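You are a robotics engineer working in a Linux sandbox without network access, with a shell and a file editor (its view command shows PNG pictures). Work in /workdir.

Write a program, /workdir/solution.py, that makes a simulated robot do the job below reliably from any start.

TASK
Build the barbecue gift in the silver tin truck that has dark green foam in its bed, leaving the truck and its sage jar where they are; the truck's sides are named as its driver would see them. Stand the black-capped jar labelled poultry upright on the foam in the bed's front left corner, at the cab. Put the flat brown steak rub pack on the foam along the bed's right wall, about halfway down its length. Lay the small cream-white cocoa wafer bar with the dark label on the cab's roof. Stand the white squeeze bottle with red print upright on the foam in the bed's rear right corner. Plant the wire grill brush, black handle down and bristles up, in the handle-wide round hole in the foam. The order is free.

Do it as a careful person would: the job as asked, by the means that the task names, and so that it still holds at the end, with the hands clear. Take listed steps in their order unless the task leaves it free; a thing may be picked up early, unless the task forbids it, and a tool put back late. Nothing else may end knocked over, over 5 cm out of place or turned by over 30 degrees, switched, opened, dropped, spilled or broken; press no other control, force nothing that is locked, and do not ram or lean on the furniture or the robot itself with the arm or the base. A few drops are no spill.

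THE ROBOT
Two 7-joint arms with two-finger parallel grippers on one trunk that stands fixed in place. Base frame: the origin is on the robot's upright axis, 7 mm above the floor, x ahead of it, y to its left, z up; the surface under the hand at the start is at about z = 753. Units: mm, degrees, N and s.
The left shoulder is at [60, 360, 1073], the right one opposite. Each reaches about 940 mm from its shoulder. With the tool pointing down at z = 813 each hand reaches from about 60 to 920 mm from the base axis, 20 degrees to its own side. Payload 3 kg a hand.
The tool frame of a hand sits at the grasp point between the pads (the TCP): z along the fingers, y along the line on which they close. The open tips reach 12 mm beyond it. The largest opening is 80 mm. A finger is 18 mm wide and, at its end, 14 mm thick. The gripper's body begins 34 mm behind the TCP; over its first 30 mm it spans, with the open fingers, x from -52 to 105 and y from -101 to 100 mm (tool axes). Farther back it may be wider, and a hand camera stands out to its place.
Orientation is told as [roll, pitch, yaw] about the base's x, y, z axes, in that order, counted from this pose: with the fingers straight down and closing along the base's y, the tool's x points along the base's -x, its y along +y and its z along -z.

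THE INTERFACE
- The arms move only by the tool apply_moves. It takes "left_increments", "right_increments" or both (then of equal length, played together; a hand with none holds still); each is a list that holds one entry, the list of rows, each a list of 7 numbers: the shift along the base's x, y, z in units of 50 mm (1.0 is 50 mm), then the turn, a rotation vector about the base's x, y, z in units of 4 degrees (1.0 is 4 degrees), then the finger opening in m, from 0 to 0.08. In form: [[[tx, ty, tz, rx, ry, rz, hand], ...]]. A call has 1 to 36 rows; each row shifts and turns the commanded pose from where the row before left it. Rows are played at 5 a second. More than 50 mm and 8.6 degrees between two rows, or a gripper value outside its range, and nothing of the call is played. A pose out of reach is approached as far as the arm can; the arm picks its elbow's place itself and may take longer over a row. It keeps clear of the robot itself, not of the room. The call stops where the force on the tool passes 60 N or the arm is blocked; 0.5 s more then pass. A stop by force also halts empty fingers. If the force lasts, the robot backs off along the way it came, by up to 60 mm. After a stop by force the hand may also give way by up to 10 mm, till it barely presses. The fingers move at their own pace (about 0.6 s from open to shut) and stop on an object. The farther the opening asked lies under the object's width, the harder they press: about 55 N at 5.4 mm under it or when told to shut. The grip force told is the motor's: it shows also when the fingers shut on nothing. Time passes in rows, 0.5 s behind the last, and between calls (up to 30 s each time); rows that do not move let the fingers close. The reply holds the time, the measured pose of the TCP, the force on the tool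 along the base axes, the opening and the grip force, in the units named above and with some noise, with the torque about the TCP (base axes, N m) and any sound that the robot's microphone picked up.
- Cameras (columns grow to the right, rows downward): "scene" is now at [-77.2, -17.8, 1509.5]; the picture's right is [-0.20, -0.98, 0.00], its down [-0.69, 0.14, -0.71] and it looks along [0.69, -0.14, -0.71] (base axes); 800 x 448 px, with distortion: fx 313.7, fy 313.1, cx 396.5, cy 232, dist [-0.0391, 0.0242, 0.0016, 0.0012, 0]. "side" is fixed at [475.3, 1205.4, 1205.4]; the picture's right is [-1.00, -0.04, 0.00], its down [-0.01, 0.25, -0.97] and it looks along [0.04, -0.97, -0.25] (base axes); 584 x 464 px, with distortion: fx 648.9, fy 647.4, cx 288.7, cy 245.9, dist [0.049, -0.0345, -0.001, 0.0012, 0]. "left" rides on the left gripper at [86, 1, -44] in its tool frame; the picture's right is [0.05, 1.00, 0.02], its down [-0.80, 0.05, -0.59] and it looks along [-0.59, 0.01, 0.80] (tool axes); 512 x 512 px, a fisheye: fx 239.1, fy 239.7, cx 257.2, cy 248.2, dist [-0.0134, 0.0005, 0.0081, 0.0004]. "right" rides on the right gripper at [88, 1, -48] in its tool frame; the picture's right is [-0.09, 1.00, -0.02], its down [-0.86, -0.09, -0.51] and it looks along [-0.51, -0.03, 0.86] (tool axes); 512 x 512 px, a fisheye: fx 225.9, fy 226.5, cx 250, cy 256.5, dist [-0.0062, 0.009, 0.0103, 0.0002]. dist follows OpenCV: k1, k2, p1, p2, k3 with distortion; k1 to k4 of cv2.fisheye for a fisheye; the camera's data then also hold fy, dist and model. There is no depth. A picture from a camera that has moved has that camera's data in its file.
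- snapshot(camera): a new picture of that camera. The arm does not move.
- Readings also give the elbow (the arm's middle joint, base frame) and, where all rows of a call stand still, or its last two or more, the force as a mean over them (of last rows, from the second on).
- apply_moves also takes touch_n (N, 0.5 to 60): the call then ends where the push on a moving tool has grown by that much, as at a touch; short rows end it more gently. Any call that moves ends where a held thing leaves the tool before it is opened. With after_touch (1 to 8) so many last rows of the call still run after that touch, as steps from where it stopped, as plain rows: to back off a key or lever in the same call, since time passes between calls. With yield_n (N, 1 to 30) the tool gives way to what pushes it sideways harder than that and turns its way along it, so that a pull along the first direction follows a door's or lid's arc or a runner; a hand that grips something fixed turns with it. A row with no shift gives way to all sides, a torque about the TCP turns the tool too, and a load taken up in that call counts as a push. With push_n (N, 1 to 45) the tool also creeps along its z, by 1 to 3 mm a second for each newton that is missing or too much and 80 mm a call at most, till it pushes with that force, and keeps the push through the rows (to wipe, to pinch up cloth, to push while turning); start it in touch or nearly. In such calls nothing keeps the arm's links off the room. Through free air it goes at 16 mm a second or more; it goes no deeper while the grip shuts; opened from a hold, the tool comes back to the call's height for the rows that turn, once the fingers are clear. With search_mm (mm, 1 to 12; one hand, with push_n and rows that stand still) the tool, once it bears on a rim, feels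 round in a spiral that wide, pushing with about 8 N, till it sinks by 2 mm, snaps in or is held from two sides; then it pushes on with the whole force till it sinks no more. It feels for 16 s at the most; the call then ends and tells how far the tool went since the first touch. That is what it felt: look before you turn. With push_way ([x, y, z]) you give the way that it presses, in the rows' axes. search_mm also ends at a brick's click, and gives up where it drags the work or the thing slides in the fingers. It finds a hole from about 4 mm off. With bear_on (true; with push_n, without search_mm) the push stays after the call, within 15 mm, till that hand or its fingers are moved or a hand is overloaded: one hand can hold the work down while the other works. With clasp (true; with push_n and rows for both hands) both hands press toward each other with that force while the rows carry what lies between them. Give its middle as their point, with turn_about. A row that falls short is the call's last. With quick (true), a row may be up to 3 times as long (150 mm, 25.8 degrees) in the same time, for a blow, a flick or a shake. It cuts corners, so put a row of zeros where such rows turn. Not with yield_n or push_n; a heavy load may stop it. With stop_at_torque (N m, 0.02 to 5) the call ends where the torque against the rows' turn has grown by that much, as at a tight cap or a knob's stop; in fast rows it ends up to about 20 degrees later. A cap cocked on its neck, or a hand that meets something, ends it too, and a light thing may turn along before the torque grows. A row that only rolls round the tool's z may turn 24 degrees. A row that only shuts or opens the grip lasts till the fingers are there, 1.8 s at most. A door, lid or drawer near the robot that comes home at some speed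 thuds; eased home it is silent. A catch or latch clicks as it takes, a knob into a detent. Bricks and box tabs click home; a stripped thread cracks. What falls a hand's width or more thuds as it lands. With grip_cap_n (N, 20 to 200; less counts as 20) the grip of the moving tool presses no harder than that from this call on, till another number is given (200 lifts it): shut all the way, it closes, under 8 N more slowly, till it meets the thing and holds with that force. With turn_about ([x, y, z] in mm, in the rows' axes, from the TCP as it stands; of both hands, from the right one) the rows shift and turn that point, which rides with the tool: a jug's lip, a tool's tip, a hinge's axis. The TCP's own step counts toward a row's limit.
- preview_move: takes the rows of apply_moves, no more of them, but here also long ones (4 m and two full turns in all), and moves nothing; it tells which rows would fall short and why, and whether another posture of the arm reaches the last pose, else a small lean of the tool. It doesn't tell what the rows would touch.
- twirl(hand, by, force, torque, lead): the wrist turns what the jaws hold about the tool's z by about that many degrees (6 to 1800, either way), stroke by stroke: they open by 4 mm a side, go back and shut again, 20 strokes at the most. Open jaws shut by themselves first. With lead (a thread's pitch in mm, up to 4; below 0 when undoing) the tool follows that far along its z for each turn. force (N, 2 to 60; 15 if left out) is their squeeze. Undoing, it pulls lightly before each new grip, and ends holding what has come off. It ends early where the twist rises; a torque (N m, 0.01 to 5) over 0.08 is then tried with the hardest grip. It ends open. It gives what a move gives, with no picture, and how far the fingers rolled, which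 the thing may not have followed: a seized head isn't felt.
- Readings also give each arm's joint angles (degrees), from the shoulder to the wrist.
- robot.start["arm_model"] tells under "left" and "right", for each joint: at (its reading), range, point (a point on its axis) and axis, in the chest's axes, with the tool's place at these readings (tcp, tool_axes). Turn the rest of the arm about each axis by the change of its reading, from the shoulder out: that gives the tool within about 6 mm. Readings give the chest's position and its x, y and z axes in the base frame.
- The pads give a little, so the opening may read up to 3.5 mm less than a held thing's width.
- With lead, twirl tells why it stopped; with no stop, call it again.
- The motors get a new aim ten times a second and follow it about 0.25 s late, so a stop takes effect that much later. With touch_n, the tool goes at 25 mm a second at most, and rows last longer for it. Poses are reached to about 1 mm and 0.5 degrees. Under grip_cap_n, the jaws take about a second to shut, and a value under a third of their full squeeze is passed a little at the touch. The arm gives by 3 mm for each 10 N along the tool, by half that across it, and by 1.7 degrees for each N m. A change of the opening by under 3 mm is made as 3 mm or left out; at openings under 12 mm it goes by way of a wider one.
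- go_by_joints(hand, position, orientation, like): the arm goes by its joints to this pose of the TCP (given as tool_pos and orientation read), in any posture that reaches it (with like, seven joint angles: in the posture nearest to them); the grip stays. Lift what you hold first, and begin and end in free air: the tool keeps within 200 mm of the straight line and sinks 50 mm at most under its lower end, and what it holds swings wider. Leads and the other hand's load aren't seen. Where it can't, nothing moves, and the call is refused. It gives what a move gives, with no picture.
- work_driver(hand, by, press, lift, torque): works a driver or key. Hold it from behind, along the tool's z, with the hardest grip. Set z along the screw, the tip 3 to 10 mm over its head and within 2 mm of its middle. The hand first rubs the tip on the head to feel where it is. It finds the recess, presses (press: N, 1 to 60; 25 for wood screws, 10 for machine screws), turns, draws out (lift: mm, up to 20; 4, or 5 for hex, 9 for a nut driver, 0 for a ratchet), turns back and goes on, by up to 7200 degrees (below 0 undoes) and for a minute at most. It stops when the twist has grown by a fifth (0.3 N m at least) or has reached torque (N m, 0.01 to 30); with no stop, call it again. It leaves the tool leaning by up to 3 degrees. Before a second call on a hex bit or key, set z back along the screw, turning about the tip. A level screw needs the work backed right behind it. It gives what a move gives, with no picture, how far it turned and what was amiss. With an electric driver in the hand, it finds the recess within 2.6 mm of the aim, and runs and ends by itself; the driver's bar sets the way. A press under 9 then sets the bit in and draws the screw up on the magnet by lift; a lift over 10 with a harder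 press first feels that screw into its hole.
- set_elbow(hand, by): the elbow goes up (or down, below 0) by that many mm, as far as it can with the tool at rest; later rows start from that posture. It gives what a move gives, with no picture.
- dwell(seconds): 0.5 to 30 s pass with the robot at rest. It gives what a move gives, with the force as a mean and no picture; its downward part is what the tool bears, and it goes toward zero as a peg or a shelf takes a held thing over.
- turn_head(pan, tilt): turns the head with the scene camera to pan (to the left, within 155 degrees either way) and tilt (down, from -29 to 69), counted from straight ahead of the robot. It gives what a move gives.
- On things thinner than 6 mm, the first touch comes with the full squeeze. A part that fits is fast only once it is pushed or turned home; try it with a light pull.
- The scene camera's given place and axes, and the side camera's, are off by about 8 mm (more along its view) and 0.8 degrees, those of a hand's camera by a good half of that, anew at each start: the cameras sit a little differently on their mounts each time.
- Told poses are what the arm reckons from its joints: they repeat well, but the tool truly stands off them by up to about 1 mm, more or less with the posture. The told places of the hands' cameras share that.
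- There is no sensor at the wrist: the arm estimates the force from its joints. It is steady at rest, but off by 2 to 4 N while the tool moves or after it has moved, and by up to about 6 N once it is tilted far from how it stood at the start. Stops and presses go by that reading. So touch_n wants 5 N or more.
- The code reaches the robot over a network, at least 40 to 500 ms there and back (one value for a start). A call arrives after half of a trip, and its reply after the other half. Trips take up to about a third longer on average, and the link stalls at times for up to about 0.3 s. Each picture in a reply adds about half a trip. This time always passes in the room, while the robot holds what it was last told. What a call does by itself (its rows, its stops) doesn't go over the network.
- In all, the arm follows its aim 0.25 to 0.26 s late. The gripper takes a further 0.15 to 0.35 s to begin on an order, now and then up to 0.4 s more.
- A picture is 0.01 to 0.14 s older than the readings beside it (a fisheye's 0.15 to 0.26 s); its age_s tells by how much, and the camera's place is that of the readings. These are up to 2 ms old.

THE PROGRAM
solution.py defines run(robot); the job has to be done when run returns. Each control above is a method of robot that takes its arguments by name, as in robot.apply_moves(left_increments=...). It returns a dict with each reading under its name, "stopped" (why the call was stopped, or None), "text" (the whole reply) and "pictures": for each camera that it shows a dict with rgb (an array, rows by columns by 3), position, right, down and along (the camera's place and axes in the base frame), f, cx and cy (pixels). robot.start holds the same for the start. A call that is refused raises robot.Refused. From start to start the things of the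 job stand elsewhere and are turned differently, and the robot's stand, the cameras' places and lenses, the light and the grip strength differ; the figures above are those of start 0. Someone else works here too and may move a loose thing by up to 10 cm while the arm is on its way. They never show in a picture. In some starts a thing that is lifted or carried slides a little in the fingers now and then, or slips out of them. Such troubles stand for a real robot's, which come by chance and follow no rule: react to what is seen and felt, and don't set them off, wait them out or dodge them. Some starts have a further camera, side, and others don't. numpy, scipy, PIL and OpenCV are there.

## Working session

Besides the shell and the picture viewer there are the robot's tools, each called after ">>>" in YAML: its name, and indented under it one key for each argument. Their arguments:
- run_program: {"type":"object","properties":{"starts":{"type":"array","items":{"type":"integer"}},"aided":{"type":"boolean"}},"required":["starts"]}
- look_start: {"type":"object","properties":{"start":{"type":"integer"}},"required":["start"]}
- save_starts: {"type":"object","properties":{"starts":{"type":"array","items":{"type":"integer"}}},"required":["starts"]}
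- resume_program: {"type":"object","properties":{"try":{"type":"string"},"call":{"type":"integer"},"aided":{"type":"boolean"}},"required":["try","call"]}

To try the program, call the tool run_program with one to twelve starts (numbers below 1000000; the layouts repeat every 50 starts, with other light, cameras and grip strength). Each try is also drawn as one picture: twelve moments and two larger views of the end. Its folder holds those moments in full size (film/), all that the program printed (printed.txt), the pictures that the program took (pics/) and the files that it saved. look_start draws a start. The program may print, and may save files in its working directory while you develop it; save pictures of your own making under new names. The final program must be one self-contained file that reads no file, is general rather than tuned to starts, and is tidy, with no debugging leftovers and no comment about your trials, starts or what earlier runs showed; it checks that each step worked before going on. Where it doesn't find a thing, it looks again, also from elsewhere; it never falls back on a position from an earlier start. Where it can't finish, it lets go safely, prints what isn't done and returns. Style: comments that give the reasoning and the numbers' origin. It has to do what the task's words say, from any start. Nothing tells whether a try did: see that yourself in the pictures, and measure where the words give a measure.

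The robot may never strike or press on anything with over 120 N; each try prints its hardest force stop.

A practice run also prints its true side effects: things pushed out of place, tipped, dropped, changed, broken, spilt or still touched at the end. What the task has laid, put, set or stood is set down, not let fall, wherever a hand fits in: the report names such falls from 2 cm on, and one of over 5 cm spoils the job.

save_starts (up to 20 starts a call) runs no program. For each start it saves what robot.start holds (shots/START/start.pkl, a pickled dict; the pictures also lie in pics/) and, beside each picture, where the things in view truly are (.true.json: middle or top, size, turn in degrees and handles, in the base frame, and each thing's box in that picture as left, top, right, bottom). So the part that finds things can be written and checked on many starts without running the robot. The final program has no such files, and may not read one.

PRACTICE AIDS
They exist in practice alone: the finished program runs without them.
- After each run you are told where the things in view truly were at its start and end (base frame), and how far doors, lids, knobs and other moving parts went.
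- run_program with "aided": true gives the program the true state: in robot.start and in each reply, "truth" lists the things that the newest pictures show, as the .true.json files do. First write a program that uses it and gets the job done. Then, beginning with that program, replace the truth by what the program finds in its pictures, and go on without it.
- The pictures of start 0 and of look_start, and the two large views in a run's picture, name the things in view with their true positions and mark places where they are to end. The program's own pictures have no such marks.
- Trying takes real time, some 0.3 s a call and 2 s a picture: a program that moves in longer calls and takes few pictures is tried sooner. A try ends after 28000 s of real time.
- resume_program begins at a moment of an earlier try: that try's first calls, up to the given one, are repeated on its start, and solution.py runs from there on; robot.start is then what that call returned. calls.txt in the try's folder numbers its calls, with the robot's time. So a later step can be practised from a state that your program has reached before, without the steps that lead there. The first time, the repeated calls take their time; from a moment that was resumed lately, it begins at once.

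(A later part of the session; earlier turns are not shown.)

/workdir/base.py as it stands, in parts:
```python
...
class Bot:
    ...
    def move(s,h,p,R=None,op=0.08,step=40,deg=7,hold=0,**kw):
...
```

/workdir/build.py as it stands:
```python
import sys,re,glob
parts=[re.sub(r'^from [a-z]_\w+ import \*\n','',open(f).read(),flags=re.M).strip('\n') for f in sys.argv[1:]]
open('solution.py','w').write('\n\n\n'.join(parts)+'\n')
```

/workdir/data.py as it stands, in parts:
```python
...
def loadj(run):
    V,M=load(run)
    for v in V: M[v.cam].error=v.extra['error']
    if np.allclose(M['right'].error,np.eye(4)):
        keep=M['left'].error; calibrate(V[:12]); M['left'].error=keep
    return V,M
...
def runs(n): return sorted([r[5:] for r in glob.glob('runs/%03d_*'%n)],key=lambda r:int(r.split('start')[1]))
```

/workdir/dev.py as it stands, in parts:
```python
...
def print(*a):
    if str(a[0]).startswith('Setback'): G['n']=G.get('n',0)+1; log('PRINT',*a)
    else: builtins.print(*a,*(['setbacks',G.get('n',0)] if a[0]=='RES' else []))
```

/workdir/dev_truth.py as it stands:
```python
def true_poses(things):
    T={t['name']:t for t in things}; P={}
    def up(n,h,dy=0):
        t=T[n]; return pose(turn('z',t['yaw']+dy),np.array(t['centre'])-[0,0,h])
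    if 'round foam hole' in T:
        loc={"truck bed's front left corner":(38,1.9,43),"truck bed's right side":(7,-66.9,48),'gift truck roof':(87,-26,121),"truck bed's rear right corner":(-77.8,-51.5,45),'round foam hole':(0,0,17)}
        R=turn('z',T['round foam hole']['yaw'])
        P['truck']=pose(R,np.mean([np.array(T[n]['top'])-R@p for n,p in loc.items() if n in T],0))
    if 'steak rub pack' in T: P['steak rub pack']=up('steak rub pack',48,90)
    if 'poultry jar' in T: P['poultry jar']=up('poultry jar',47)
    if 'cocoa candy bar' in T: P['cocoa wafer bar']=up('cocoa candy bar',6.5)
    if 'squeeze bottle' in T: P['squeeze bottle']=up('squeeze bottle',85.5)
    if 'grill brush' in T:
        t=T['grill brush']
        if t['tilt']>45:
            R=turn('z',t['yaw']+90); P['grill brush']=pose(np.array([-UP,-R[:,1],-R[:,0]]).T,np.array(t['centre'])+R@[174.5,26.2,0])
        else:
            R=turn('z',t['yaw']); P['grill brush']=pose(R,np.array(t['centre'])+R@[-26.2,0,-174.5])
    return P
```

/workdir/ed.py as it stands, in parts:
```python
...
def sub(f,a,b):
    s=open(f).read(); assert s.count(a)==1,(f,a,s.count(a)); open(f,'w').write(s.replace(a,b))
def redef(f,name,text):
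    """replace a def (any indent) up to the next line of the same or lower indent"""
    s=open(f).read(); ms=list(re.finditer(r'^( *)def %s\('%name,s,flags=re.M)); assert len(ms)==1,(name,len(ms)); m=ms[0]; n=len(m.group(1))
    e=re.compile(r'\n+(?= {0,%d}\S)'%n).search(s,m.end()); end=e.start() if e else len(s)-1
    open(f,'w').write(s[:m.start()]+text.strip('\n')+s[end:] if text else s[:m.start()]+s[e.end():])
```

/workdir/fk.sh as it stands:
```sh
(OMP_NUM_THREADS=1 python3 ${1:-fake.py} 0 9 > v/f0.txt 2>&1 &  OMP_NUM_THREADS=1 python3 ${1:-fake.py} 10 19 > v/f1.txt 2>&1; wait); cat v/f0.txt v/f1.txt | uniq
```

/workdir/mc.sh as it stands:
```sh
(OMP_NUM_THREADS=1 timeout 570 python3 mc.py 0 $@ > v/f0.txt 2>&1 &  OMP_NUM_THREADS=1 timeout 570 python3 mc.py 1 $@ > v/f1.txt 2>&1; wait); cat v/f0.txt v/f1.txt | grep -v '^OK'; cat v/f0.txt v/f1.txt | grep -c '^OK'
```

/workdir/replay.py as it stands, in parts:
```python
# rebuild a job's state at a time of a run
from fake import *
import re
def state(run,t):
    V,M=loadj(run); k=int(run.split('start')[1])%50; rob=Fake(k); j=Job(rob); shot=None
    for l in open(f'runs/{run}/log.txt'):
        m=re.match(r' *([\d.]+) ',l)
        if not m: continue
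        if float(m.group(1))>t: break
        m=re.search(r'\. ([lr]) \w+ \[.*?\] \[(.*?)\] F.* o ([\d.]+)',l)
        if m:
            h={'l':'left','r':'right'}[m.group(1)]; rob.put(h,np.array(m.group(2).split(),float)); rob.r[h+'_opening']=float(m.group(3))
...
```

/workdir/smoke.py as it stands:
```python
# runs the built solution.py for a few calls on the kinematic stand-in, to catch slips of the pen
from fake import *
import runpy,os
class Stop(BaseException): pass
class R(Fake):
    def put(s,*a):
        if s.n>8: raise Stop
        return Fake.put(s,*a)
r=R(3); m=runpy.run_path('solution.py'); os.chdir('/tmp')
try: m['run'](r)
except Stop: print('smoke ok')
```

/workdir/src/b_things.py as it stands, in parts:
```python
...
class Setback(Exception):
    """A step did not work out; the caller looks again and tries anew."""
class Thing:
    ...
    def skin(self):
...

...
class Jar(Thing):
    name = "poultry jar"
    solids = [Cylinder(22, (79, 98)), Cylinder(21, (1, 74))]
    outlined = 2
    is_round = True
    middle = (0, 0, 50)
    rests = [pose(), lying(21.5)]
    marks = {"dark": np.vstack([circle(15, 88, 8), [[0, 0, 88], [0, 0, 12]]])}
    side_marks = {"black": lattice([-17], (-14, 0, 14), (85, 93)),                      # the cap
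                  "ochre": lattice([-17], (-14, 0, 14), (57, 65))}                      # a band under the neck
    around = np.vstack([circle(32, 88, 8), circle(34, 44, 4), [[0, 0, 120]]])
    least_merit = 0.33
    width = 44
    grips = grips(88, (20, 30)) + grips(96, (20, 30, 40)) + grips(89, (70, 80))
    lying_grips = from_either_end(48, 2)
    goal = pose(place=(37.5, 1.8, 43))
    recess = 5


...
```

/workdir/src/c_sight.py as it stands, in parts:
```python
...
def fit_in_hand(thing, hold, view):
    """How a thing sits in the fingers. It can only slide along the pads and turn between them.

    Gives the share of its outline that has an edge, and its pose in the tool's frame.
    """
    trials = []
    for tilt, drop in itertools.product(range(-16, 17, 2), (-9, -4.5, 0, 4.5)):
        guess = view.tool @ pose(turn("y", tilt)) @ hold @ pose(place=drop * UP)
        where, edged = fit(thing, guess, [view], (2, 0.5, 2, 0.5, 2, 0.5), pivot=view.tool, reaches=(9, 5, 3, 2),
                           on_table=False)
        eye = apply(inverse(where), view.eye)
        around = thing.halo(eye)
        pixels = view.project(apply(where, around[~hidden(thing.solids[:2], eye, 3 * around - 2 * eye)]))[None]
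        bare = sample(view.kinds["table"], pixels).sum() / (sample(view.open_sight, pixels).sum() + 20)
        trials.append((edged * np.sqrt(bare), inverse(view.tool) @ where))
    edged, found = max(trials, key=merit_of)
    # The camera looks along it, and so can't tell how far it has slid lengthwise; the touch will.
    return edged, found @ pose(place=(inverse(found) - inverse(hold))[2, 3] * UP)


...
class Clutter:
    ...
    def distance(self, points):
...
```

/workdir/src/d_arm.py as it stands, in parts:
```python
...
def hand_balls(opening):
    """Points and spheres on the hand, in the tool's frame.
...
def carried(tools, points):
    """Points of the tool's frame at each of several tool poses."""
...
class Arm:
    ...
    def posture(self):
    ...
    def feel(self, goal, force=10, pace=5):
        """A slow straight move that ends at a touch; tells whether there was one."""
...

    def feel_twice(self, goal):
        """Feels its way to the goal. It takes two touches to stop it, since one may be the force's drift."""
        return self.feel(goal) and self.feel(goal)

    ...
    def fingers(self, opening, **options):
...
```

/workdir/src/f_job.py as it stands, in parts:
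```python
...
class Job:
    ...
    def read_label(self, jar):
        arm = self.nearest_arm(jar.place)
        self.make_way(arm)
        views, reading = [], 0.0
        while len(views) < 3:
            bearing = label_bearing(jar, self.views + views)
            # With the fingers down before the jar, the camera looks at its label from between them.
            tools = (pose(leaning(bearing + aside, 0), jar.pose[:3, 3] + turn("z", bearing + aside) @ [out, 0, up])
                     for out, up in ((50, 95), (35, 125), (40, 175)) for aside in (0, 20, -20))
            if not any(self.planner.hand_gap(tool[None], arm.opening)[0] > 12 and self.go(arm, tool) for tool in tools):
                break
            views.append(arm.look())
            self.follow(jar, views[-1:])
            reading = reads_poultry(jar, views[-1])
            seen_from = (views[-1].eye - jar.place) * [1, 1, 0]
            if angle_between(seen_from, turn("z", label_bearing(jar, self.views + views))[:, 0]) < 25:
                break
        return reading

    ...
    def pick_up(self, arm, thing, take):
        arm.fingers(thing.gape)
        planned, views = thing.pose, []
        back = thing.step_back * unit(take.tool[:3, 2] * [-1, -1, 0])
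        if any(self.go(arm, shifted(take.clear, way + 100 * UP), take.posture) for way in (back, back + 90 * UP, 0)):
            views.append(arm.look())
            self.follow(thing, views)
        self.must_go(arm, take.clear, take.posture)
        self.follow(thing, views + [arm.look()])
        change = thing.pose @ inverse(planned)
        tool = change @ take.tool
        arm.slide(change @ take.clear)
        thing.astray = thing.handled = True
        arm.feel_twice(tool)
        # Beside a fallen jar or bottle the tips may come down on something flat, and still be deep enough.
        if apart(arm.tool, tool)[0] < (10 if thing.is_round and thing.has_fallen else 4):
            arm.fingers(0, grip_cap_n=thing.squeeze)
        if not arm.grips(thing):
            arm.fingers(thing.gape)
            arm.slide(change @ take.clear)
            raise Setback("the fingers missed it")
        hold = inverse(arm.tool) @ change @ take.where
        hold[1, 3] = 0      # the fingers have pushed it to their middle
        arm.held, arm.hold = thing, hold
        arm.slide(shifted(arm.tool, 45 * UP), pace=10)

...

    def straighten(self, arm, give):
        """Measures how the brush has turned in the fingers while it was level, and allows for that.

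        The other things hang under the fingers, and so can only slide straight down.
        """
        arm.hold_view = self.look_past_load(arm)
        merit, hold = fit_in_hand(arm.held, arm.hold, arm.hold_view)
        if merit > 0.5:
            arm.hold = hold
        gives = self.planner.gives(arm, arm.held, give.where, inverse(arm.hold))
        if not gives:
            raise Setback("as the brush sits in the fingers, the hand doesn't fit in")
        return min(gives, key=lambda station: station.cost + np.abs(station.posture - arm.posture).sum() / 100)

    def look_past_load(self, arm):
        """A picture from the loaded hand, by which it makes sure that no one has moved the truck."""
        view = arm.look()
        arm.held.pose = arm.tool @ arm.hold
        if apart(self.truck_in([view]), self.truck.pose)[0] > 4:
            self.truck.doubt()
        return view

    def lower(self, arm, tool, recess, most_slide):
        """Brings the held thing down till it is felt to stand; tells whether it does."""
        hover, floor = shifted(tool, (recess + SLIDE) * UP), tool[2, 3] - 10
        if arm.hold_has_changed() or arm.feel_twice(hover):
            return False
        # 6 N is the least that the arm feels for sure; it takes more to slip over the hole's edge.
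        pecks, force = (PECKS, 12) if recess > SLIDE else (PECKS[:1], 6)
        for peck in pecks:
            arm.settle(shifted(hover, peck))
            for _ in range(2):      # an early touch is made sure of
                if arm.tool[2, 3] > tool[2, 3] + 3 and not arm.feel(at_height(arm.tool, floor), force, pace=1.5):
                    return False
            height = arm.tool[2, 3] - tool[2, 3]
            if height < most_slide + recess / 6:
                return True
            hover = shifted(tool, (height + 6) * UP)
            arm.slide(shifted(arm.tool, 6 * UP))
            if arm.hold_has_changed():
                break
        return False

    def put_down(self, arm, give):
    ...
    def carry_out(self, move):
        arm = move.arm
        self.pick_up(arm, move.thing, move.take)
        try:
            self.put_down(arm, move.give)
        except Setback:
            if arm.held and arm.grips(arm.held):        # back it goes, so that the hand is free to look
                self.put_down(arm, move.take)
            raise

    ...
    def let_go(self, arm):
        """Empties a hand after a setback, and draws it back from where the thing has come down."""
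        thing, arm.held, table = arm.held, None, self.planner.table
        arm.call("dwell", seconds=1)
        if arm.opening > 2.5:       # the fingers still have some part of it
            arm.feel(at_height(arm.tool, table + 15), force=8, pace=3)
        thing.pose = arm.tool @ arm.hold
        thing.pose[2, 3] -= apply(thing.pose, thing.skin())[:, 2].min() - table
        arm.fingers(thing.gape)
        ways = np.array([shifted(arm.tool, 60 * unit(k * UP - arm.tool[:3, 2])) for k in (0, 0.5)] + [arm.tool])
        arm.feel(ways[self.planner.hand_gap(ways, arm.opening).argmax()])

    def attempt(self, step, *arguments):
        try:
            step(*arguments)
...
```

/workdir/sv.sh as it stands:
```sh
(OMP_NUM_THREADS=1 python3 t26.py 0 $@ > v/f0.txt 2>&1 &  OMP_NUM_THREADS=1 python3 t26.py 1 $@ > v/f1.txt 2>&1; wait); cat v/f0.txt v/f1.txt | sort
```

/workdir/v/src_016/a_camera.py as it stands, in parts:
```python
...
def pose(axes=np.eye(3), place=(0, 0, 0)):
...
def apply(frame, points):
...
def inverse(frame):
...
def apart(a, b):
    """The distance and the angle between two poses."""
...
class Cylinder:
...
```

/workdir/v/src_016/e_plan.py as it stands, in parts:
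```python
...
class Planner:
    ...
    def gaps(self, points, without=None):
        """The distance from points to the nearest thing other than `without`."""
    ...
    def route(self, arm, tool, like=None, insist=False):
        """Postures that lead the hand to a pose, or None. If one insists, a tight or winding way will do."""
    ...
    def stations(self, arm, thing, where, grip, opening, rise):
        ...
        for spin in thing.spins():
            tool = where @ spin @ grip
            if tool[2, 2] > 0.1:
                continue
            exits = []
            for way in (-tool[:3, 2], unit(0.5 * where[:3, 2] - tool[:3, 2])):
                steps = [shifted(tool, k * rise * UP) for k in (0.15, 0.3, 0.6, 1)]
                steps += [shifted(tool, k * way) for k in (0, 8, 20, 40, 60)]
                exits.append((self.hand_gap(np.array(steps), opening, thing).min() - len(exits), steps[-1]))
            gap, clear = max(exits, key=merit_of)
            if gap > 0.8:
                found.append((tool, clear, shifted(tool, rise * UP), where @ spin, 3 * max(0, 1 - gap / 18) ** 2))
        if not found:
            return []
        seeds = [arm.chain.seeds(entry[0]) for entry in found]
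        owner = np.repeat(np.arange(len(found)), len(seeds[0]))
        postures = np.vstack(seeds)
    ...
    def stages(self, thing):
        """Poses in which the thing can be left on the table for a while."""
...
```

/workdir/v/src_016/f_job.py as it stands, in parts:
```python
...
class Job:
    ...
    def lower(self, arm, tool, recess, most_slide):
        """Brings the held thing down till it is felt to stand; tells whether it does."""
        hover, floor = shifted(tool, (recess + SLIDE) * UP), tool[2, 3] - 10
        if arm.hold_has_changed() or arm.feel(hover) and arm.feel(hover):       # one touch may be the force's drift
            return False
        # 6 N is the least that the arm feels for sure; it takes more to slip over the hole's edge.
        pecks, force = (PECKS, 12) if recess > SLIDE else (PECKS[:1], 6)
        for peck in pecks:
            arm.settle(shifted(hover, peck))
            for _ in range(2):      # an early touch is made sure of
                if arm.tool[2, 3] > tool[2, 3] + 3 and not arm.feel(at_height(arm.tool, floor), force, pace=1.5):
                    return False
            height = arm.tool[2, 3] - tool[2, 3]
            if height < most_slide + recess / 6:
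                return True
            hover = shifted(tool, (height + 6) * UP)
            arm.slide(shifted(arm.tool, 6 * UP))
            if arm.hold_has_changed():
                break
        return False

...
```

```bash
cd /workdir && python3 - <<'E'
from ed import *
sub(B,"Cylinder(22, (79, 98))","Cylinder(21.5, (82, 96))")
redef(E,'hand_gap','''
    def hand_gap(self, tools, opening, without=None, tips_down=False):
        points, radii = hand_balls(opening)
        points = carried(tools, points)
        over_table = points[..., 2] - self.table
        over_table[:, :16] += 9.5 * tips_down       # the fingers may feel their way down to the table
        return (np.minimum(self.gaps(points, without), over_table) - radii).min(1)
''')
sub(E,"self.hand_gap(np.array(steps), opening, thing).min()","self.hand_gap(np.array(steps), opening, thing, True).min()")
sub(F,'''        arm.feel_twice(tool)
''','''        if arm.feel(tool):      # a leaning hand's lower finger meets the table first, and rises as it closes
            arm.fingers(thing.width + 7)
            arm.feel(tool)
''')
sub(F,"arm.feel_twice(hover):","arm.feel(hover) and arm.feel(hover):       # one touch may be the force's drift")
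redef(D,'feel_twice','')
sub(C,"range(-16, 17, 2)","range(-12, 41, 2)")
redef(F,'straighten','''
    def straighten(self, arm, give):
        """Measures how the brush has turned in the fingers while it was level, and allows for that.

        The other things hang under the fingers, and so can only slide straight down.
        """
        view, taken = self.look_past_load(arm), arm.hold
        merit, hold = fit_in_hand(arm.held, taken, view)
        if merit > 0.5:
            arm.hold = hold
        give = self.give_as_held(arm, [give.where])
        if not give or apart(arm.hold, taken)[1] > 12:      # then the hand hides its foot
            raise Setback("the brush has turned too far in the fingers")
        arm.hold_view = view
        return give

    def give_as_held(self, arm, goals):
        """Where to let go so that the thing, as it now sits in the fingers, gets to one of the goals; or None."""
        for goal in goals:
            gives = self.planner.gives(arm, arm.held, goal, inverse(arm.hold))
            for give in sorted(gives, key=lambda give: give.cost + np.abs(give.posture - arm.posture).sum() / 100)[:3]:
                if self.planner.route(arm, give.above, give.posture, insist=True) is not None:
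                    return give
        return None
''')
sub(F,'''                self.put_down(arm, move.take)
''','''                places = itertools.chain([move.take.where], self.planner.stages(arm.held))
                self.put_down(arm, self.give_as_held(arm, places) or move.take)
''')
sub(F,'''        thing.pose = arm.tool @ arm.hold
        thing.pose[2, 3] -= apply(thing.pose, thing.skin())[:, 2].min() - table
''','''        thing.pose = arm.tool @ arm.hold
        heights = apply(thing.pose, thing.skin())[:, 2] - table
        thing.pose[2, 3] -= heights.min()
        if self.truck.distance(thing.place) < heights.max():        # in falling, it may have hit what is there
            self.truck.touched = True
            for gift in self.gifts:
                gift.confirmed = False
''')
E
cat > t50.py <<'E'
from replay import *
import c_sight
j=state('018_start11',427.8); v=j.V[35]; a=j.left; b=j.gifts[4]; t0=time.time(); m,h=c_sight.fit_in_hand(b,v.hold,v); print(m,apart(h,v.hold),time.time()-t0)
a.held,a.hold=b,h; w=j.V[34].extra['poses'][5][1]; g=j.give_as_held(a,[w]); print(g and (g.cost,g.posture.round(),apart(g.where,w)),time.time()-t0)
for r in runs(17)+runs(18):
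    V,M=loadj(r); print(r,[(lambda m,h:(round(float(m),2),round(float(apart(h,v.hold)[1]),1)))(*c_sight.fit_in_hand(b,v.hold,v)) for v in [v for v in V if v.tag=='look_past_load grill brush'][:1]],end=' ')
E
python3 t50.py; timeout 400 sh sv.sh Jar | tr '\n' ';'
```

```text
0.49595007 (np.float64(32.31251737979325), np.float64(13.557654983701283)) 0.7124192714691162
(np.float64(0.03198355997839547), array([ 26.,  16.,   5., 139.,   2.,  27.,  47.]), (np.float64(0.0), np.float64(0.0))) 0.9394984245300293
017_start3 [(0.86, 0.7)] 017_start6 [(0.84, 0.5)] 017_start7 [(0.88, 0.5)] 017_start9 [(0.9, 0.6)] 018_start10 [(0.87, 4.4)] 018_start11 [(0.5, 13.6)] 018_start12 [(0.86, 0.7)] 018_start13 [(0.9, 3.4)] 018_start14 [(0.87, 0.7)] 018_start15 [(0.89, 0.7)] 10 0 |  jar 0.65,0.50/0.46;10 1 |  jar 0.68,0.53/0.56;10 2 |  jar 0.66,0.47/0.53;10 3 |  jar 0.66,0.48,0.46/0.00;13 0 |  jar 0.65,0.48/0.47;13 1 |  jar 0.67,0.52/0.55;13 2 |  jar 0.66,0.48/0.53;13 5 |  jar 0.64,0.43/0.50;13 53 |  jar 0.66,0.46,0.44/0.22;13 54 |  jar 0.69,0.50/0.45;14 0 |  jar 0.64,0.48/0.45;14 1 |  jar 0.68,0.51/0.55;14 18 |  jar 0.64,0.55,0.53/0.00;14 2 |  jar 0.66,0.46/0.54;14 5 |  jar 0.63,0.45/0.49;14 54 |  jar 0.71,0.49/0.43;15 3 |  jar 0.68,0.45,0.44/0.00;15 6 |  jar 0.74,0.50,0.49/0.21;15 7 |  jar 0.69,0.47/0.53;15 9 |  jar 0.69,0.49/0.54;
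```

```bash
cd /workdir && sed -i 's/range(-12, 41, 2)/range(-40, 13, 2)/' src/c_sight.py && python3 t50.py && grep -h HOLD runs/018_*/log.txt | cut -c1-110; sh mc.sh 0 100 01122334
```

```text
0.5751274 (np.float64(42.44093732027727), np.float64(17.47557223065614)) 0.7869472503662109
(np.float64(0.05458654425860534), array([ 24.,  17.,   7., 137.,   6.,  31.,  43.]), (np.float64(0.0), np.float64(0.0))) 1.0224487781524658
017_start3 [(0.86, 0.7)] 017_start6 [(0.84, 0.5)] 017_start7 [(0.88, 0.5)] 017_start9 [(0.9, 0.6)] 018_start10 [(0.87, 4.4)] 018_start11 [(0.58, 17.5)] 018_start12 [(0.86, 0.7)] 018_start13 [(0.9, 3.4)] 018_start14 [(0.87, 0.7)] 018_start15 [(0.89, 0.7)]  531.4  HOLD grill brush e 0.87 foot [-12.9  -0.8   0.4] rot [-0.   4.4 -0. ] tilt 4.3 true 5
 427.8  HOLD grill brush e 0.58 foot [-42.1   2.    4.9] rot [ 0.6 17.5 -0.1] tilt 17.3 true 20
 409.0  HOLD grill brush e 0.86 foot [-3.1 -1.3  0. ] rot [-0.2  0.6 -0. ] tilt 0.7 true 1
 473.6  HOLD grill brush e 0.90 foot [-9.2 -0.3  0.1] rot [-0.2  3.4  0. ] tilt 3.5 true 3
 510.4  HOLD grill brush e 0.87 foot [-3.4 -1.1 -0. ] rot [-0.2  0.7 -0. ] tilt 0.5 true 1
 441.0  HOLD grill brush e 0.89 foot [-3.9 -0.4 -0. ] rot [-0.1  0.7 -0. ] tilt 0.9 true 1
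BAD 94 L5 bar [690. 117.] h0 z1 jar:l* 0.0/0.0 no grip reaches it 3s
BAD 13 L3 brush [644. 151.] h-101 z0 no grip reaches it 4s
BAD 21 L1 pack [ 315. -364.] h40 z0 pack:r* 2.2/0.0 pack:r* 2.2/0.0 no clear way for t 32s
BAD 47 L6 bar [675.  68.] h0 z1 bottle:l* 0.0/0.0 brush:l* 0.4/2.0 jar:l* 0.0/0.0 no grip reaches it 8s
96
```

```bash
cd /workdir
python3 build.py src/[a-f]_*.py dev_truth.py dev.py; python3 smoke.py; timeout 400 sh fk.sh | awk '{print $1,NF,$(NF)}' | tr '\n' ';'; cp -r src v/src_019
```

```text
smoke ok
0 24 13s;1 24 8s;2 24 10s;3 24 9s;4 26 12s;5 24 12s;6 24 12s;7 24 9s;8 24 9s;9 24 11s;10 24 10s;11 24 10s;12 24 9s;13 24 8s;14 24 10s;15 24 12s;16 24 9s;17 24 8s;18 26 17s;19 24 9s;
```

>>> run_program:
  starts: [11,8,16,17,19,61]
  aided: true

```text
start 11: the program ran to its end; ended at 781 s after 421 calls; force stops 0; side effects: none; picture: runs/019_start11/film.png
truly, at the start (base frame, mm): poultry jar middle [588.0, 435.0, 813.0], turned -9.0 degrees; truck bed's front left corner top [839.0, 235.0, 809.0], turned 72.0 degrees; steak rub pack middle [514.0, -381.0, 814.0], turned 76.0 degrees; truck bed's right side top [895.0, 184.0, 814.0], turned 72.0 degrees; cocoa candy bar middle [372.0, 190.0, 772.0], turned 14.0 degrees; gift truck roof top [881.0, 273.0, 887.0], turned 72.0 degrees; squeeze bottle middle [702.0, -95.0, 851.0], turned 96.0 degrees; truck bed's rear right corner top [854.0, 108.0, 811.0], turned 72.0 degrees; grill brush middle [454.0, 76.0, 778.0], turned -72.0 degrees; round foam hole top [829.0, 198.0, 783.0], turned 72.0 degrees; cap tether middle [688.0, -80.0, 950.0]; nozzle tip cap middle [702.0, -95.0, 975.0], turned 96.0 degrees; nozzle cap middle [702.0, -95.0, 951.0], turned 96.0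 degrees; jar cap middle [588.0, 435.0, 854.0], turned -9.0 degrees; paper shred tuft middle [650.0, -214.0, 776.0]; jar cap middle [761.0, -209.0, 854.0], turned -124.0 degrees
truly, at the end (base frame, mm): poultry jar middle [839.0, 233.0, 856.0], turned -73.0 degrees; truck bed's front left corner top [839.0, 233.0, 809.0], turned 72.0 degrees; steak rub pack middle [865.0, 1.0, 772.0], turned -87.0 degrees; truck bed's right side top [895.0, 182.0, 814.0], turned 72.0 degrees; cocoa candy bar middle [882.0, 274.0, 893.0], turned 162.0 degrees; gift truck roof top [880.0, 271.0, 887.0], turned 72.0 degrees; squeeze bottle middle [856.0, 104.0, 896.0], turned 158.0 degrees; truck bed's rear right corner top [853.0, 106.0, 811.0], turned 72.0 degrees; grill brush middle [843.0, 219.0, 957.0], turned 57.0 degrees; round foam hole top [829.0, 196.0, 783.0], turned 72.0 degrees; stick-on gift bow middle [627.0, 616.0, 776.0], turned -49.0 degrees; box lid middle [572.0, 756.0, 859.0], turned -86.0 degrees; nougat multipack middle [752.0, 422.0, 774.0], turned 3.0 degrees; gift box middle [572.0, 756.0, 813.0], turned -86.0 degrees; foil heart bag middle [789.0, 488.0, 778.0], turned 3.0 degrees; white chenille stem middle [761.0, 556.0, 768.0], turned -66.0 degrees
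truly, parts that move: glue gun switch slides from 0 (shut) to 9 (open) mm: 0 at the start, 0 to 0 on the way, 0 at the end; gift truck front left wheel turns from 0 (shut) to 360 (open) degrees: -0 at the start, -5.6 to -0 on the way, -5.5 at the end; gift truck rear left wheel turns from 0 (shut) to 360 (open) degrees: -0 at the start, -5.6 to -0 on the way, -5.6 at the end; glue gun trigger turns from 0 (shut) to 26 (open) degrees: -0 at the start, -0 to -0 on the way, -0 at the end
Not done: the steak rub pack is not in the truck.
RES bar [3, 1, 0]/0 pack [-162, -25, -90]/90 jar [1, 0, 0]/0 bottle [-1, -3, 0]/2 brush [1, 0, 0]/0 setbacks 9

start 8: the program ran to its end; ended at 467 s after 258 calls; force stops 0; side effects: none; picture: runs/019_start8/film.png
truly, at the start (base frame, mm): poultry jar middle [497.0, 284.0, 799.0], turned -113.0 degrees; truck bed's front left corner top [786.0, 211.0, 795.0], turned 74.0 degrees; steak rub pack middle [328.0, -339.0, 800.0], turned -154.0 degrees; truck bed's right side top [844.0, 162.0, 800.0], turned 74.0 degrees; cocoa candy bar middle [546.0, 149.0, 758.0], turned -160.0 degrees; gift truck roof top [827.0, 250.0, 873.0], turned 74.0 degrees; squeeze bottle middle [613.0, -138.0, 837.0], turned 17.0 degrees; truck bed's rear right corner top [805.0, 85.0, 797.0], turned 74.0 degrees; grill brush middle [404.0, 44.0, 764.0], turned -94.0 degrees; round foam hole top [777.0, 174.0, 769.0], turned 74.0 degrees; nozzle tip cap middle [613.0, -138.0, 961.0], turned 17.0 degrees; cap tether middle [625.0, -122.0, 936.0]; nozzle cap middle [613.0, -138.0, 937.0], turned 17.0 degrees; jar cap middle [497.0, 284.0, 840.0], turned -113.0 degrees; jar cap middle [728.0, -241.0, 840.0], turned -94.0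 degrees; jar cap middle [749.0, -323.0, 840.0], turned -25.0 degrees
truly, at the end (base frame, mm): poultry jar middle [786.0, 208.0, 842.0], turned -99.0 degrees; truck bed's front left corner top [786.0, 209.0, 795.0], turned 74.0 degrees; steak rub pack middle [841.0, 140.0, 848.0], turned -106.0 degrees; truck bed's right side top [843.0, 159.0, 800.0], turned 74.0 degrees; cocoa candy bar middle [828.0, 251.0, 879.0], turned 164.0 degrees; gift truck roof top [826.0, 248.0, 873.0], turned 74.0 degrees; squeeze bottle middle [808.0, 82.0, 882.0], turned 46.0 degrees; truck bed's rear right corner top [805.0, 82.0, 797.0], turned 74.0 degrees; grill brush middle [799.0, 193.0, 943.0], turned 44.0 degrees; stick-on gift bow middle [578.0, 571.0, 762.0], turned -115.0 degrees; foil heart bag middle [685.0, 466.0, 764.0], turned -9.0 degrees; box lid middle [538.0, 742.0, 847.0], turned -85.0 degrees; nougat multipack middle [692.0, 395.0, 760.0], turned 5.0 degrees; gift box middle [538.0, 742.0, 799.0], turned -85.0 degrees; white chenille stem middle [745.0, 516.0, 754.0], turned -75.0 degrees; glue gun switch middle [761.0, -581.0, 850.0], slid to 0.0 (shut 0.0, open 9.0)
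truly, parts that move: glue gun switch slides from 0 (shut) to 9 (open) mm: 0 at the start, 0 to 0 on the way, 0 at the end; gift truck front left wheel turns from 0 (shut) to 360 (open) degrees: -0 at the start, -5.6 to -0 on the way, -5.6 at the end; gift truck rear left wheel turns from 0 (shut) to 360 (open) degrees: -0 at the start, -5.6 to -0 on the way, -5.6 at the end; gift truck front right wheel turns from 0 (shut) to 360 (open) degrees: -0 at the start, -5.6 to -0 on the way, -5.6 at the end; gift truck rear right wheel turns from 0 (shut) to 360 (open) degrees: -5.6 at the start, -5.6 to -5.6 on the way, -5.6 at the end; thermometer needle turns from 0 (shut) to 240 (open) degrees: 12 at the start, 12 to 12 on the way, 12 at the end
RES bar [3, 1, 0]/0 pack [-1, 0, 0]/0 jar [0, 0, 0]/0 bottle [0, -3, 0]/2 brush [4, -2, 0]/2 setbacks 0

start 16: the program ran to its end; ended at 612 s after 330 calls; force stops 0; side effects: none; picture: runs/019_start16/film.png
truly, at the start (base frame, mm): poultry jar middle [595.0, 146.0, 813.0], turned 38.0 degrees; truck bed's front left corner top [785.0, 130.0, 809.0], turned 71.0 degrees; steak rub pack middle [485.0, -352.0, 814.0], turned -122.0 degrees; truck bed's right side top [839.0, 78.0, 814.0], turned 71.0 degrees; cocoa candy bar middle [309.0, 305.0, 773.0], turned -136.0 degrees; gift truck roof top [827.0, 167.0, 887.0], turned 71.0 degrees; squeeze bottle middle [623.0, -101.0, 852.0], turned 85.0 degrees; truck bed's rear right corner top [797.0, 3.0, 811.0], turned 71.0 degrees; grill brush middle [393.0, -2.0, 779.0], turned -87.0 degrees; round foam hole top [774.0, 93.0, 783.0], turned 71.0 degrees; nozzle tip cap middle [623.0, -101.0, 975.0], turned 85.0 degrees; nozzle cap middle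 [623.0, -101.0, 952.0], turned 85.0 degrees; cap tether middle [612.0, -84.0, 951.0]; jar cap middle [695.0, -335.0, 855.0], turned -138.0 degrees; jar cap middle [595.0, 146.0, 855.0], turned 38.0 degrees; paper shred tuft middle [586.0, -315.0, 776.0]
truly, at the end (base frame, mm): poultry jar middle [785.0, 132.0, 856.0], turned 48.0 degrees; truck bed's front left corner top [786.0, 132.0, 809.0], turned 71.0 degrees; steak rub pack middle [839.0, 60.0, 862.0], turned -109.0 degrees; truck bed's right side top [841.0, 80.0, 814.0], turned 71.0 degrees; cocoa candy bar middle [829.0, 169.0, 894.0], turned 161.0 degrees; gift truck roof top [828.0, 169.0, 887.0], turned 71.0 degrees; squeeze bottle middle [801.0, 3.0, 897.0], turned 81.0 degrees; truck bed's rear right corner top [798.0, 5.0, 811.0], turned 71.0 degrees; grill brush middle [796.0, 113.0, 958.0], turned 41.0 degrees; round foam hole top [775.0, 95.0, 783.0], turned 71.0 degrees; box lid middle [512.0, 627.0, 856.0], turned -50.0 degrees; stick-on gift bow middle [577.0, 440.0, 777.0], turned -111.0 degrees; gift box middle [512.0, 627.0, 811.0], turned -50.0 degrees; glue gun switch middle [715.0, -659.0, 865.0], slid to 0.0 (shut 0.0, open 9.0); hot glue stick middle [730.0, -651.0, 853.0], turned 58.0 degrees; wooden heart middle [555.0, -567.0, 769.0], turned -63.0 degrees
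truly, parts that move: glue gun switch slides from 0 (shut) to 9 (open) mm: 0 at the start, 0 to 0 on the way, 0 at the end; gift truck front left wheel turns from 0 (shut) to 360 (open) degrees: -0 at the start, -0.4 to 5.6 on the way, 5.6 at the end; glue gun trigger turns from 0 (shut) to 26 (open) degrees: -0 at the start, -0 to -0 on the way, -0 at the end; gift truck rear left wheel turns from 0 (shut) to 360 (open) degrees: -0 at the start, -0 to 5.6 on the way, 5.6 at the end; gift truck rear right wheel turns from 0 (shut) to 360 (open) degrees: 5.6 at the start, 5.6 to 5.6 on the way, 5.6 at the end
RES bar [-1, 1, 0]/0 pack [-1, -2, 0]/0 jar [0, 1, 0]/0 bottle [-1, -3, 0]/2 brush [1, -1, 0]/0 setbacks 1

start 17: the program ran to its end; ended at 508 s after 282 calls; force stops 0; side effects: none; picture: runs/019_start17/film.png
truly, at the start (base frame, mm): poultry jar middle [505.0, 377.0, 798.0], turned -83.0 degrees; truck bed's front left corner top [770.0, 127.0, 794.0], turned 65.0 degrees; steak rub pack middle [359.0, -334.0, 799.0], turned -133.0 degrees; truck bed's right side top [819.0, 70.0, 799.0], turned 65.0 degrees; cocoa candy bar middle [600.0, 236.0, 757.0], turned -117.0 degrees; gift truck roof top [816.0, 160.0, 872.0], turned 65.0 degrees; squeeze bottle middle [522.0, -182.0, 836.0], turned -85.0 degrees; truck bed's rear right corner top [770.0, -1.0, 796.0], turned 65.0 degrees; grill brush middle [372.0, 0.0, 764.0], turned -78.0 degrees; round foam hole top [756.0, 92.0, 768.0], turned 65.0 degrees; nozzle tip cap middle [522.0, -182.0, 960.0], turned -85.0 degrees; cap tether middle [535.0, -198.0, 936.0]; nozzle cap middle [522.0, -182.0, 937.0], turned -85.0 degrees; jar cap middle [719.0, 17.0, 888.0], turned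 -117.0 degrees; jar cap middle [650.0, -319.0, 840.0], turned -94.0 degrees; sage jar middle [719.0, 17.0, 846.0], turned -117.0 degrees
truly, at the end (base frame, mm): poultry jar middle [769.0, 124.0, 841.0], turned -93.0 degrees; truck bed's front left corner top [770.0, 124.0, 794.0], turned 65.0 degrees; steak rub pack middle [814.0, 47.0, 847.0], turned -115.0 degrees; truck bed's right side top [819.0, 67.0, 799.0], turned 65.0 degrees; cocoa candy bar middle [818.0, 156.0, 878.0], turned 155.0 degrees; gift truck roof top [815.0, 157.0, 872.0], turned 65.0 degrees; squeeze bottle middle [770.0, -6.0, 881.0], turned -50.0 degrees; truck bed's rear right corner top [769.0, -4.0, 796.0], turned 65.0 degrees; grill brush middle [781.0, 106.0, 942.0], turned 33.0 degrees; round foam hole top [756.0, 89.0, 768.0], turned 65.0 degrees; glue gun switch middle [624.0, -652.0, 849.0], slid to 0.0 (shut 0.0, open 9.0); hot glue stick middle [640.0, -645.0, 838.0], turned 52.0 degrees; stick-on gift bow middle [582.0, 511.0, 761.0], turned -87.0 degrees; hot glue gun middle [617.0, -655.0, 804.0], turned 25.0 degrees; glue gun trigger middle [617.0, -655.0, 787.0], turned to -0.0 degrees (shut 0.0, open 26.0); box lid middle [662.0, 656.0, 844.0], turned -37.0 degrees
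truly, parts that move: glue gun switch slides from 0 (shut) to 9 (open) mm: 0 at the start, 0 to 0 on the way, 0 at the end; glue gun trigger turns from 0 (shut) to 26 (open) degrees: -0 at the start, -0 to -0 on the way, -0 at the end; gift truck front left wheel turns from 0 (shut) to 360 (open) degrees: -0 at the start, -5.7 to -0 on the way, -5.7 at the end; gift truck rear left wheel turns from 0 (shut) to 360 (open) degrees: -0 at the start, -5.7 to -0 on the way, -5.7 at the end; gift truck rear right wheel turns from 0 (shut) to 360 (open) degrees: -0.1 at the start, -5.6 to -0.1 on the way, -5.6 at the end
RES bar [-1, 0, 0]/0 pack [-1, -1, 0]/0 jar [0, 1, 0]/0 bottle [-2, -2, 0]/2 brush [4, -2, 0]/2 setbacks 1

start 19: the program ran to its end; ended at 447 s after 249 calls; force stops 0; side effects: none; picture: runs/019_start19/film.png
truly, at the start (base frame, mm): poultry jar middle [508.0, 488.0, 803.0], turned 14.0 degrees; truck bed's front left corner top [753.0, 259.0, 799.0], turned 74.0 degrees; steak rub pack middle [498.0, -280.0, 804.0], turned -178.0 degrees; truck bed's right side top [811.0, 210.0, 804.0], turned 74.0 degrees; cocoa candy bar middle [334.0, 316.0, 762.0], turned 154.0 degrees; gift truck roof top [794.0, 298.0, 877.0], turned 74.0 degrees; squeeze bottle middle [595.0, 83.0, 841.0], turned -100.0 degrees; truck bed's rear right corner top [773.0, 133.0, 801.0], turned 74.0 degrees; grill brush middle [377.0, 102.0, 769.0], turned -77.0 degrees; round foam hole top [745.0, 222.0, 773.0], turned 74.0 degrees; nozzle tip cap middle [595.0, 83.0, 965.0], turned -100.0 degrees; cap tether middle [604.0, 65.0, 941.0]; nozzle cap middle [595.0, 83.0, 941.0], turned -100.0 degrees; jar cap middle [508.0, 488.0, 844.0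], turned 14.0 degrees; jar cap middle [720.0, 142.0, 892.0], turned -108.0 degrees; stick-on gift bow middle [448.0, 582.0, 766.0], turned -106.0 degrees
truly, at the end (base frame, mm): poultry jar middle [753.0, 255.0, 846.0], turned -3.0 degrees; truck bed's front left corner top [753.0, 256.0, 799.0], turned 74.0 degrees; steak rub pack middle [811.0, 186.0, 852.0], turned -106.0 degrees; truck bed's right side top [811.0, 207.0, 804.0], turned 74.0 degrees; cocoa candy bar middle [797.0, 300.0, 883.0], turned -16.0 degrees; gift truck roof top [793.0, 296.0, 877.0], turned 74.0 degrees; squeeze bottle middle [773.0, 130.0, 886.0], turned -100.0 degrees; truck bed's rear right corner top [773.0, 130.0, 801.0], turned 74.0 degrees; grill brush middle [764.0, 238.0, 947.0], turned 45.0 degrees; round foam hole top [745.0, 219.0, 773.0], turned 74.0 degrees; stick-on gift bow middle [448.0, 582.0, 766.0], turned -106.0 degrees; nougat multipack middle [659.0, 442.0, 764.0], turned 5.0 degrees; foil heart bag middle [693.0, 510.0, 768.0], turned 5.0 degrees; box lid middle [533.0, 768.0, 852.0], turned -26.0 degrees; white chenille stem middle [698.0, 564.0, 758.0], turned -66.0 degrees; jar cap middle [753.0, 255.0, 887.0], turned -3.0 degrees
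truly, parts that move: glue gun switch slides from 0 (shut) to 9 (open) mm: 0 at the start, 0 to 0 on the way, 0 at the end; gift truck front left wheel turns from 0 (shut) to 360 (open) degrees: -0 at the start, -5.7 to -0 on the way, -5.7 at the end; gift truck rear left wheel turns from 0 (shut) to 360 (open) degrees: -0 at the start, -5.6 to -0 on the way, -5.6 at the end; gift truck rear right wheel turns from 0 (shut) to 360 (open) degrees: -5.6 at the start, -5.6 to -5.6 on the way, -5.6 at the end
RES bar [4, 0, 0]/0 pack [-1, -3, 0]/0 jar [-1, 0, 0]/0 bottle [0, 0, 0]/2 brush [1, -1, 0]/0 setbacks 0

start 61: the program ran to its end; ended at 462 s after 259 calls; force stops 0; side effects: none; picture: runs/019_start61/film.png
truly, at the start (base frame, mm): poultry jar middle [588.0, 435.0, 813.0], turned -9.0 degrees; truck bed's front left corner top [839.0, 235.0, 809.0], turned 72.0 degrees; steak rub pack middle [514.0, -381.0, 814.0], turned 76.0 degrees; truck bed's right side top [895.0, 184.0, 814.0], turned 72.0 degrees; cocoa candy bar middle [372.0, 190.0, 772.0], turned 14.0 degrees; gift truck roof top [881.0, 273.0, 887.0], turned 72.0 degrees; squeeze bottle middle [702.0, -95.0, 851.0], turned 96.0 degrees; truck bed's rear right corner top [854.0, 108.0, 811.0], turned 72.0 degrees; grill brush middle [454.0, 76.0, 778.0], turned -72.0 degrees; round foam hole top [829.0, 198.0, 783.0], turned 72.0 degrees; nozzle tip cap middle [702.0, -95.0, 975.0], turned 96.0 degrees; cap tether middle [688.0, -80.0, 950.0]; nozzle cap middle [702.0, -95.0, 951.0], turned 96.0 degrees; jar cap middle [588.0, 435.0, 854.0], turned -9.0 degrees; jar cap middle [761.0, -209.0, 854.0], turned -124.0 degrees; paper shred tuft middle [650.0, -214.0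, 776.0]
truly, at the end (base frame, mm): poultry jar middle [839.0, 233.0, 856.0], turned -72.0 degrees; truck bed's front left corner top [839.0, 232.0, 809.0], turned 72.0 degrees; steak rub pack middle [892.0, 164.0, 862.0], turned 72.0 degrees; truck bed's right side top [895.0, 181.0, 814.0], turned 72.0 degrees; cocoa candy bar middle [883.0, 270.0, 893.0], turned 161.0 degrees; gift truck roof top [880.0, 271.0, 887.0], turned 72.0 degrees; squeeze bottle middle [856.0, 104.0, 896.0], turned 107.0 degrees; grill brush middle [849.0, 214.0, 957.0], turned 42.0 degrees; round foam hole top [829.0, 196.0, 783.0], turned 72.0 degrees; stick-on gift bow middle [627.0, 616.0, 776.0], turned -49.0 degrees; box lid middle [572.0, 756.0, 859.0], turned -86.0 degrees; nougat multipack middle [752.0, 422.0, 774.0], turned 3.0 degrees; gift box middle [572.0, 756.0, 813.0], turned -86.0 degrees; foil heart bag middle [789.0, 488.0, 778.0], turned 3.0 degrees; white chenille stem middle [761.0, 556.0, 768.0], turned -66.0 degrees; glue gun switch middle [786.0, -555.0, 864.0], slid to 0.0 (shut 0.0, open 9.0)
truly, parts that move: glue gun switch slides from 0 (shut) to 9 (open) mm: 0 at the start, 0 to 0 on the way, 0 at the end; gift truck front left wheel turns from 0 (shut) to 360 (open) degrees: -0 at the start, -5.6 to 0.6 on the way, -5.6 at the end; gift truck rear left wheel turns from 0 (shut) to 360 (open) degrees: -0 at the start, -5.6 to 0.3 on the way, -5.6 at the end; gift truck rear right wheel turns from 0 (shut) to 360 (open) degrees: 0.3 at the start, -5.6 to 0.3 on the way, -5.6 at the end
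RES bar [-1, 0, 0]/0 pack [1, 0, 0]/0 jar [1, 0, 0]/0 bottle [-1, -3, 0]/2 brush [1, 0, 0]/0 setbacks 0
```

```bash
cd /workdir && wc -l src/*.py && ls
```

```text
  316 src/a_camera.py
  282 src/b_things.py
  351 src/c_sight.py
  216 src/d_arm.py
  242 src/e_plan.py
  452 src/f_job.py
 1859 total
aided.py
base.py
build.py
cam.py
data.py
dev.py
dev_truth.py
e1.py
e2.py
e3.py
e4.py
e5.py
e6.py
e7.py
e8.py
ed.py
fake.py
fk.sh
labels.py
lg.sh
mc.py
mc.sh
mont.py
ng.sh
pics
replay.py
runs
shots
show.py
slips.py
smoke.py
solution.py
src
start0
summ.py
sv.sh
t1.py
t10.py
t11.py
t12.py
t13.py
t14.py
t15.py
t16.py
t17.py
t18.py
t19.py
t2.py
t20.py
t21.py
t22.py
t23.py
t24.py
t25.py
t26.py
t27.py
t28.py
t29.py
t3.py
t30.py
t31.py
t32.py
t33.py
t34.py
t35.py
t36.py
t37.py
t38.py
t39.py
t4.py
t40.py
t41.py
t42.py
t43.py
t44.py
t45.py
t46.py
t47.py
t48.py
t49.py
t5.py
t50.py
t6.py
t7.py
t8.py
t9.py
v
x_drop.py
x_labels.py
x_t.py
```

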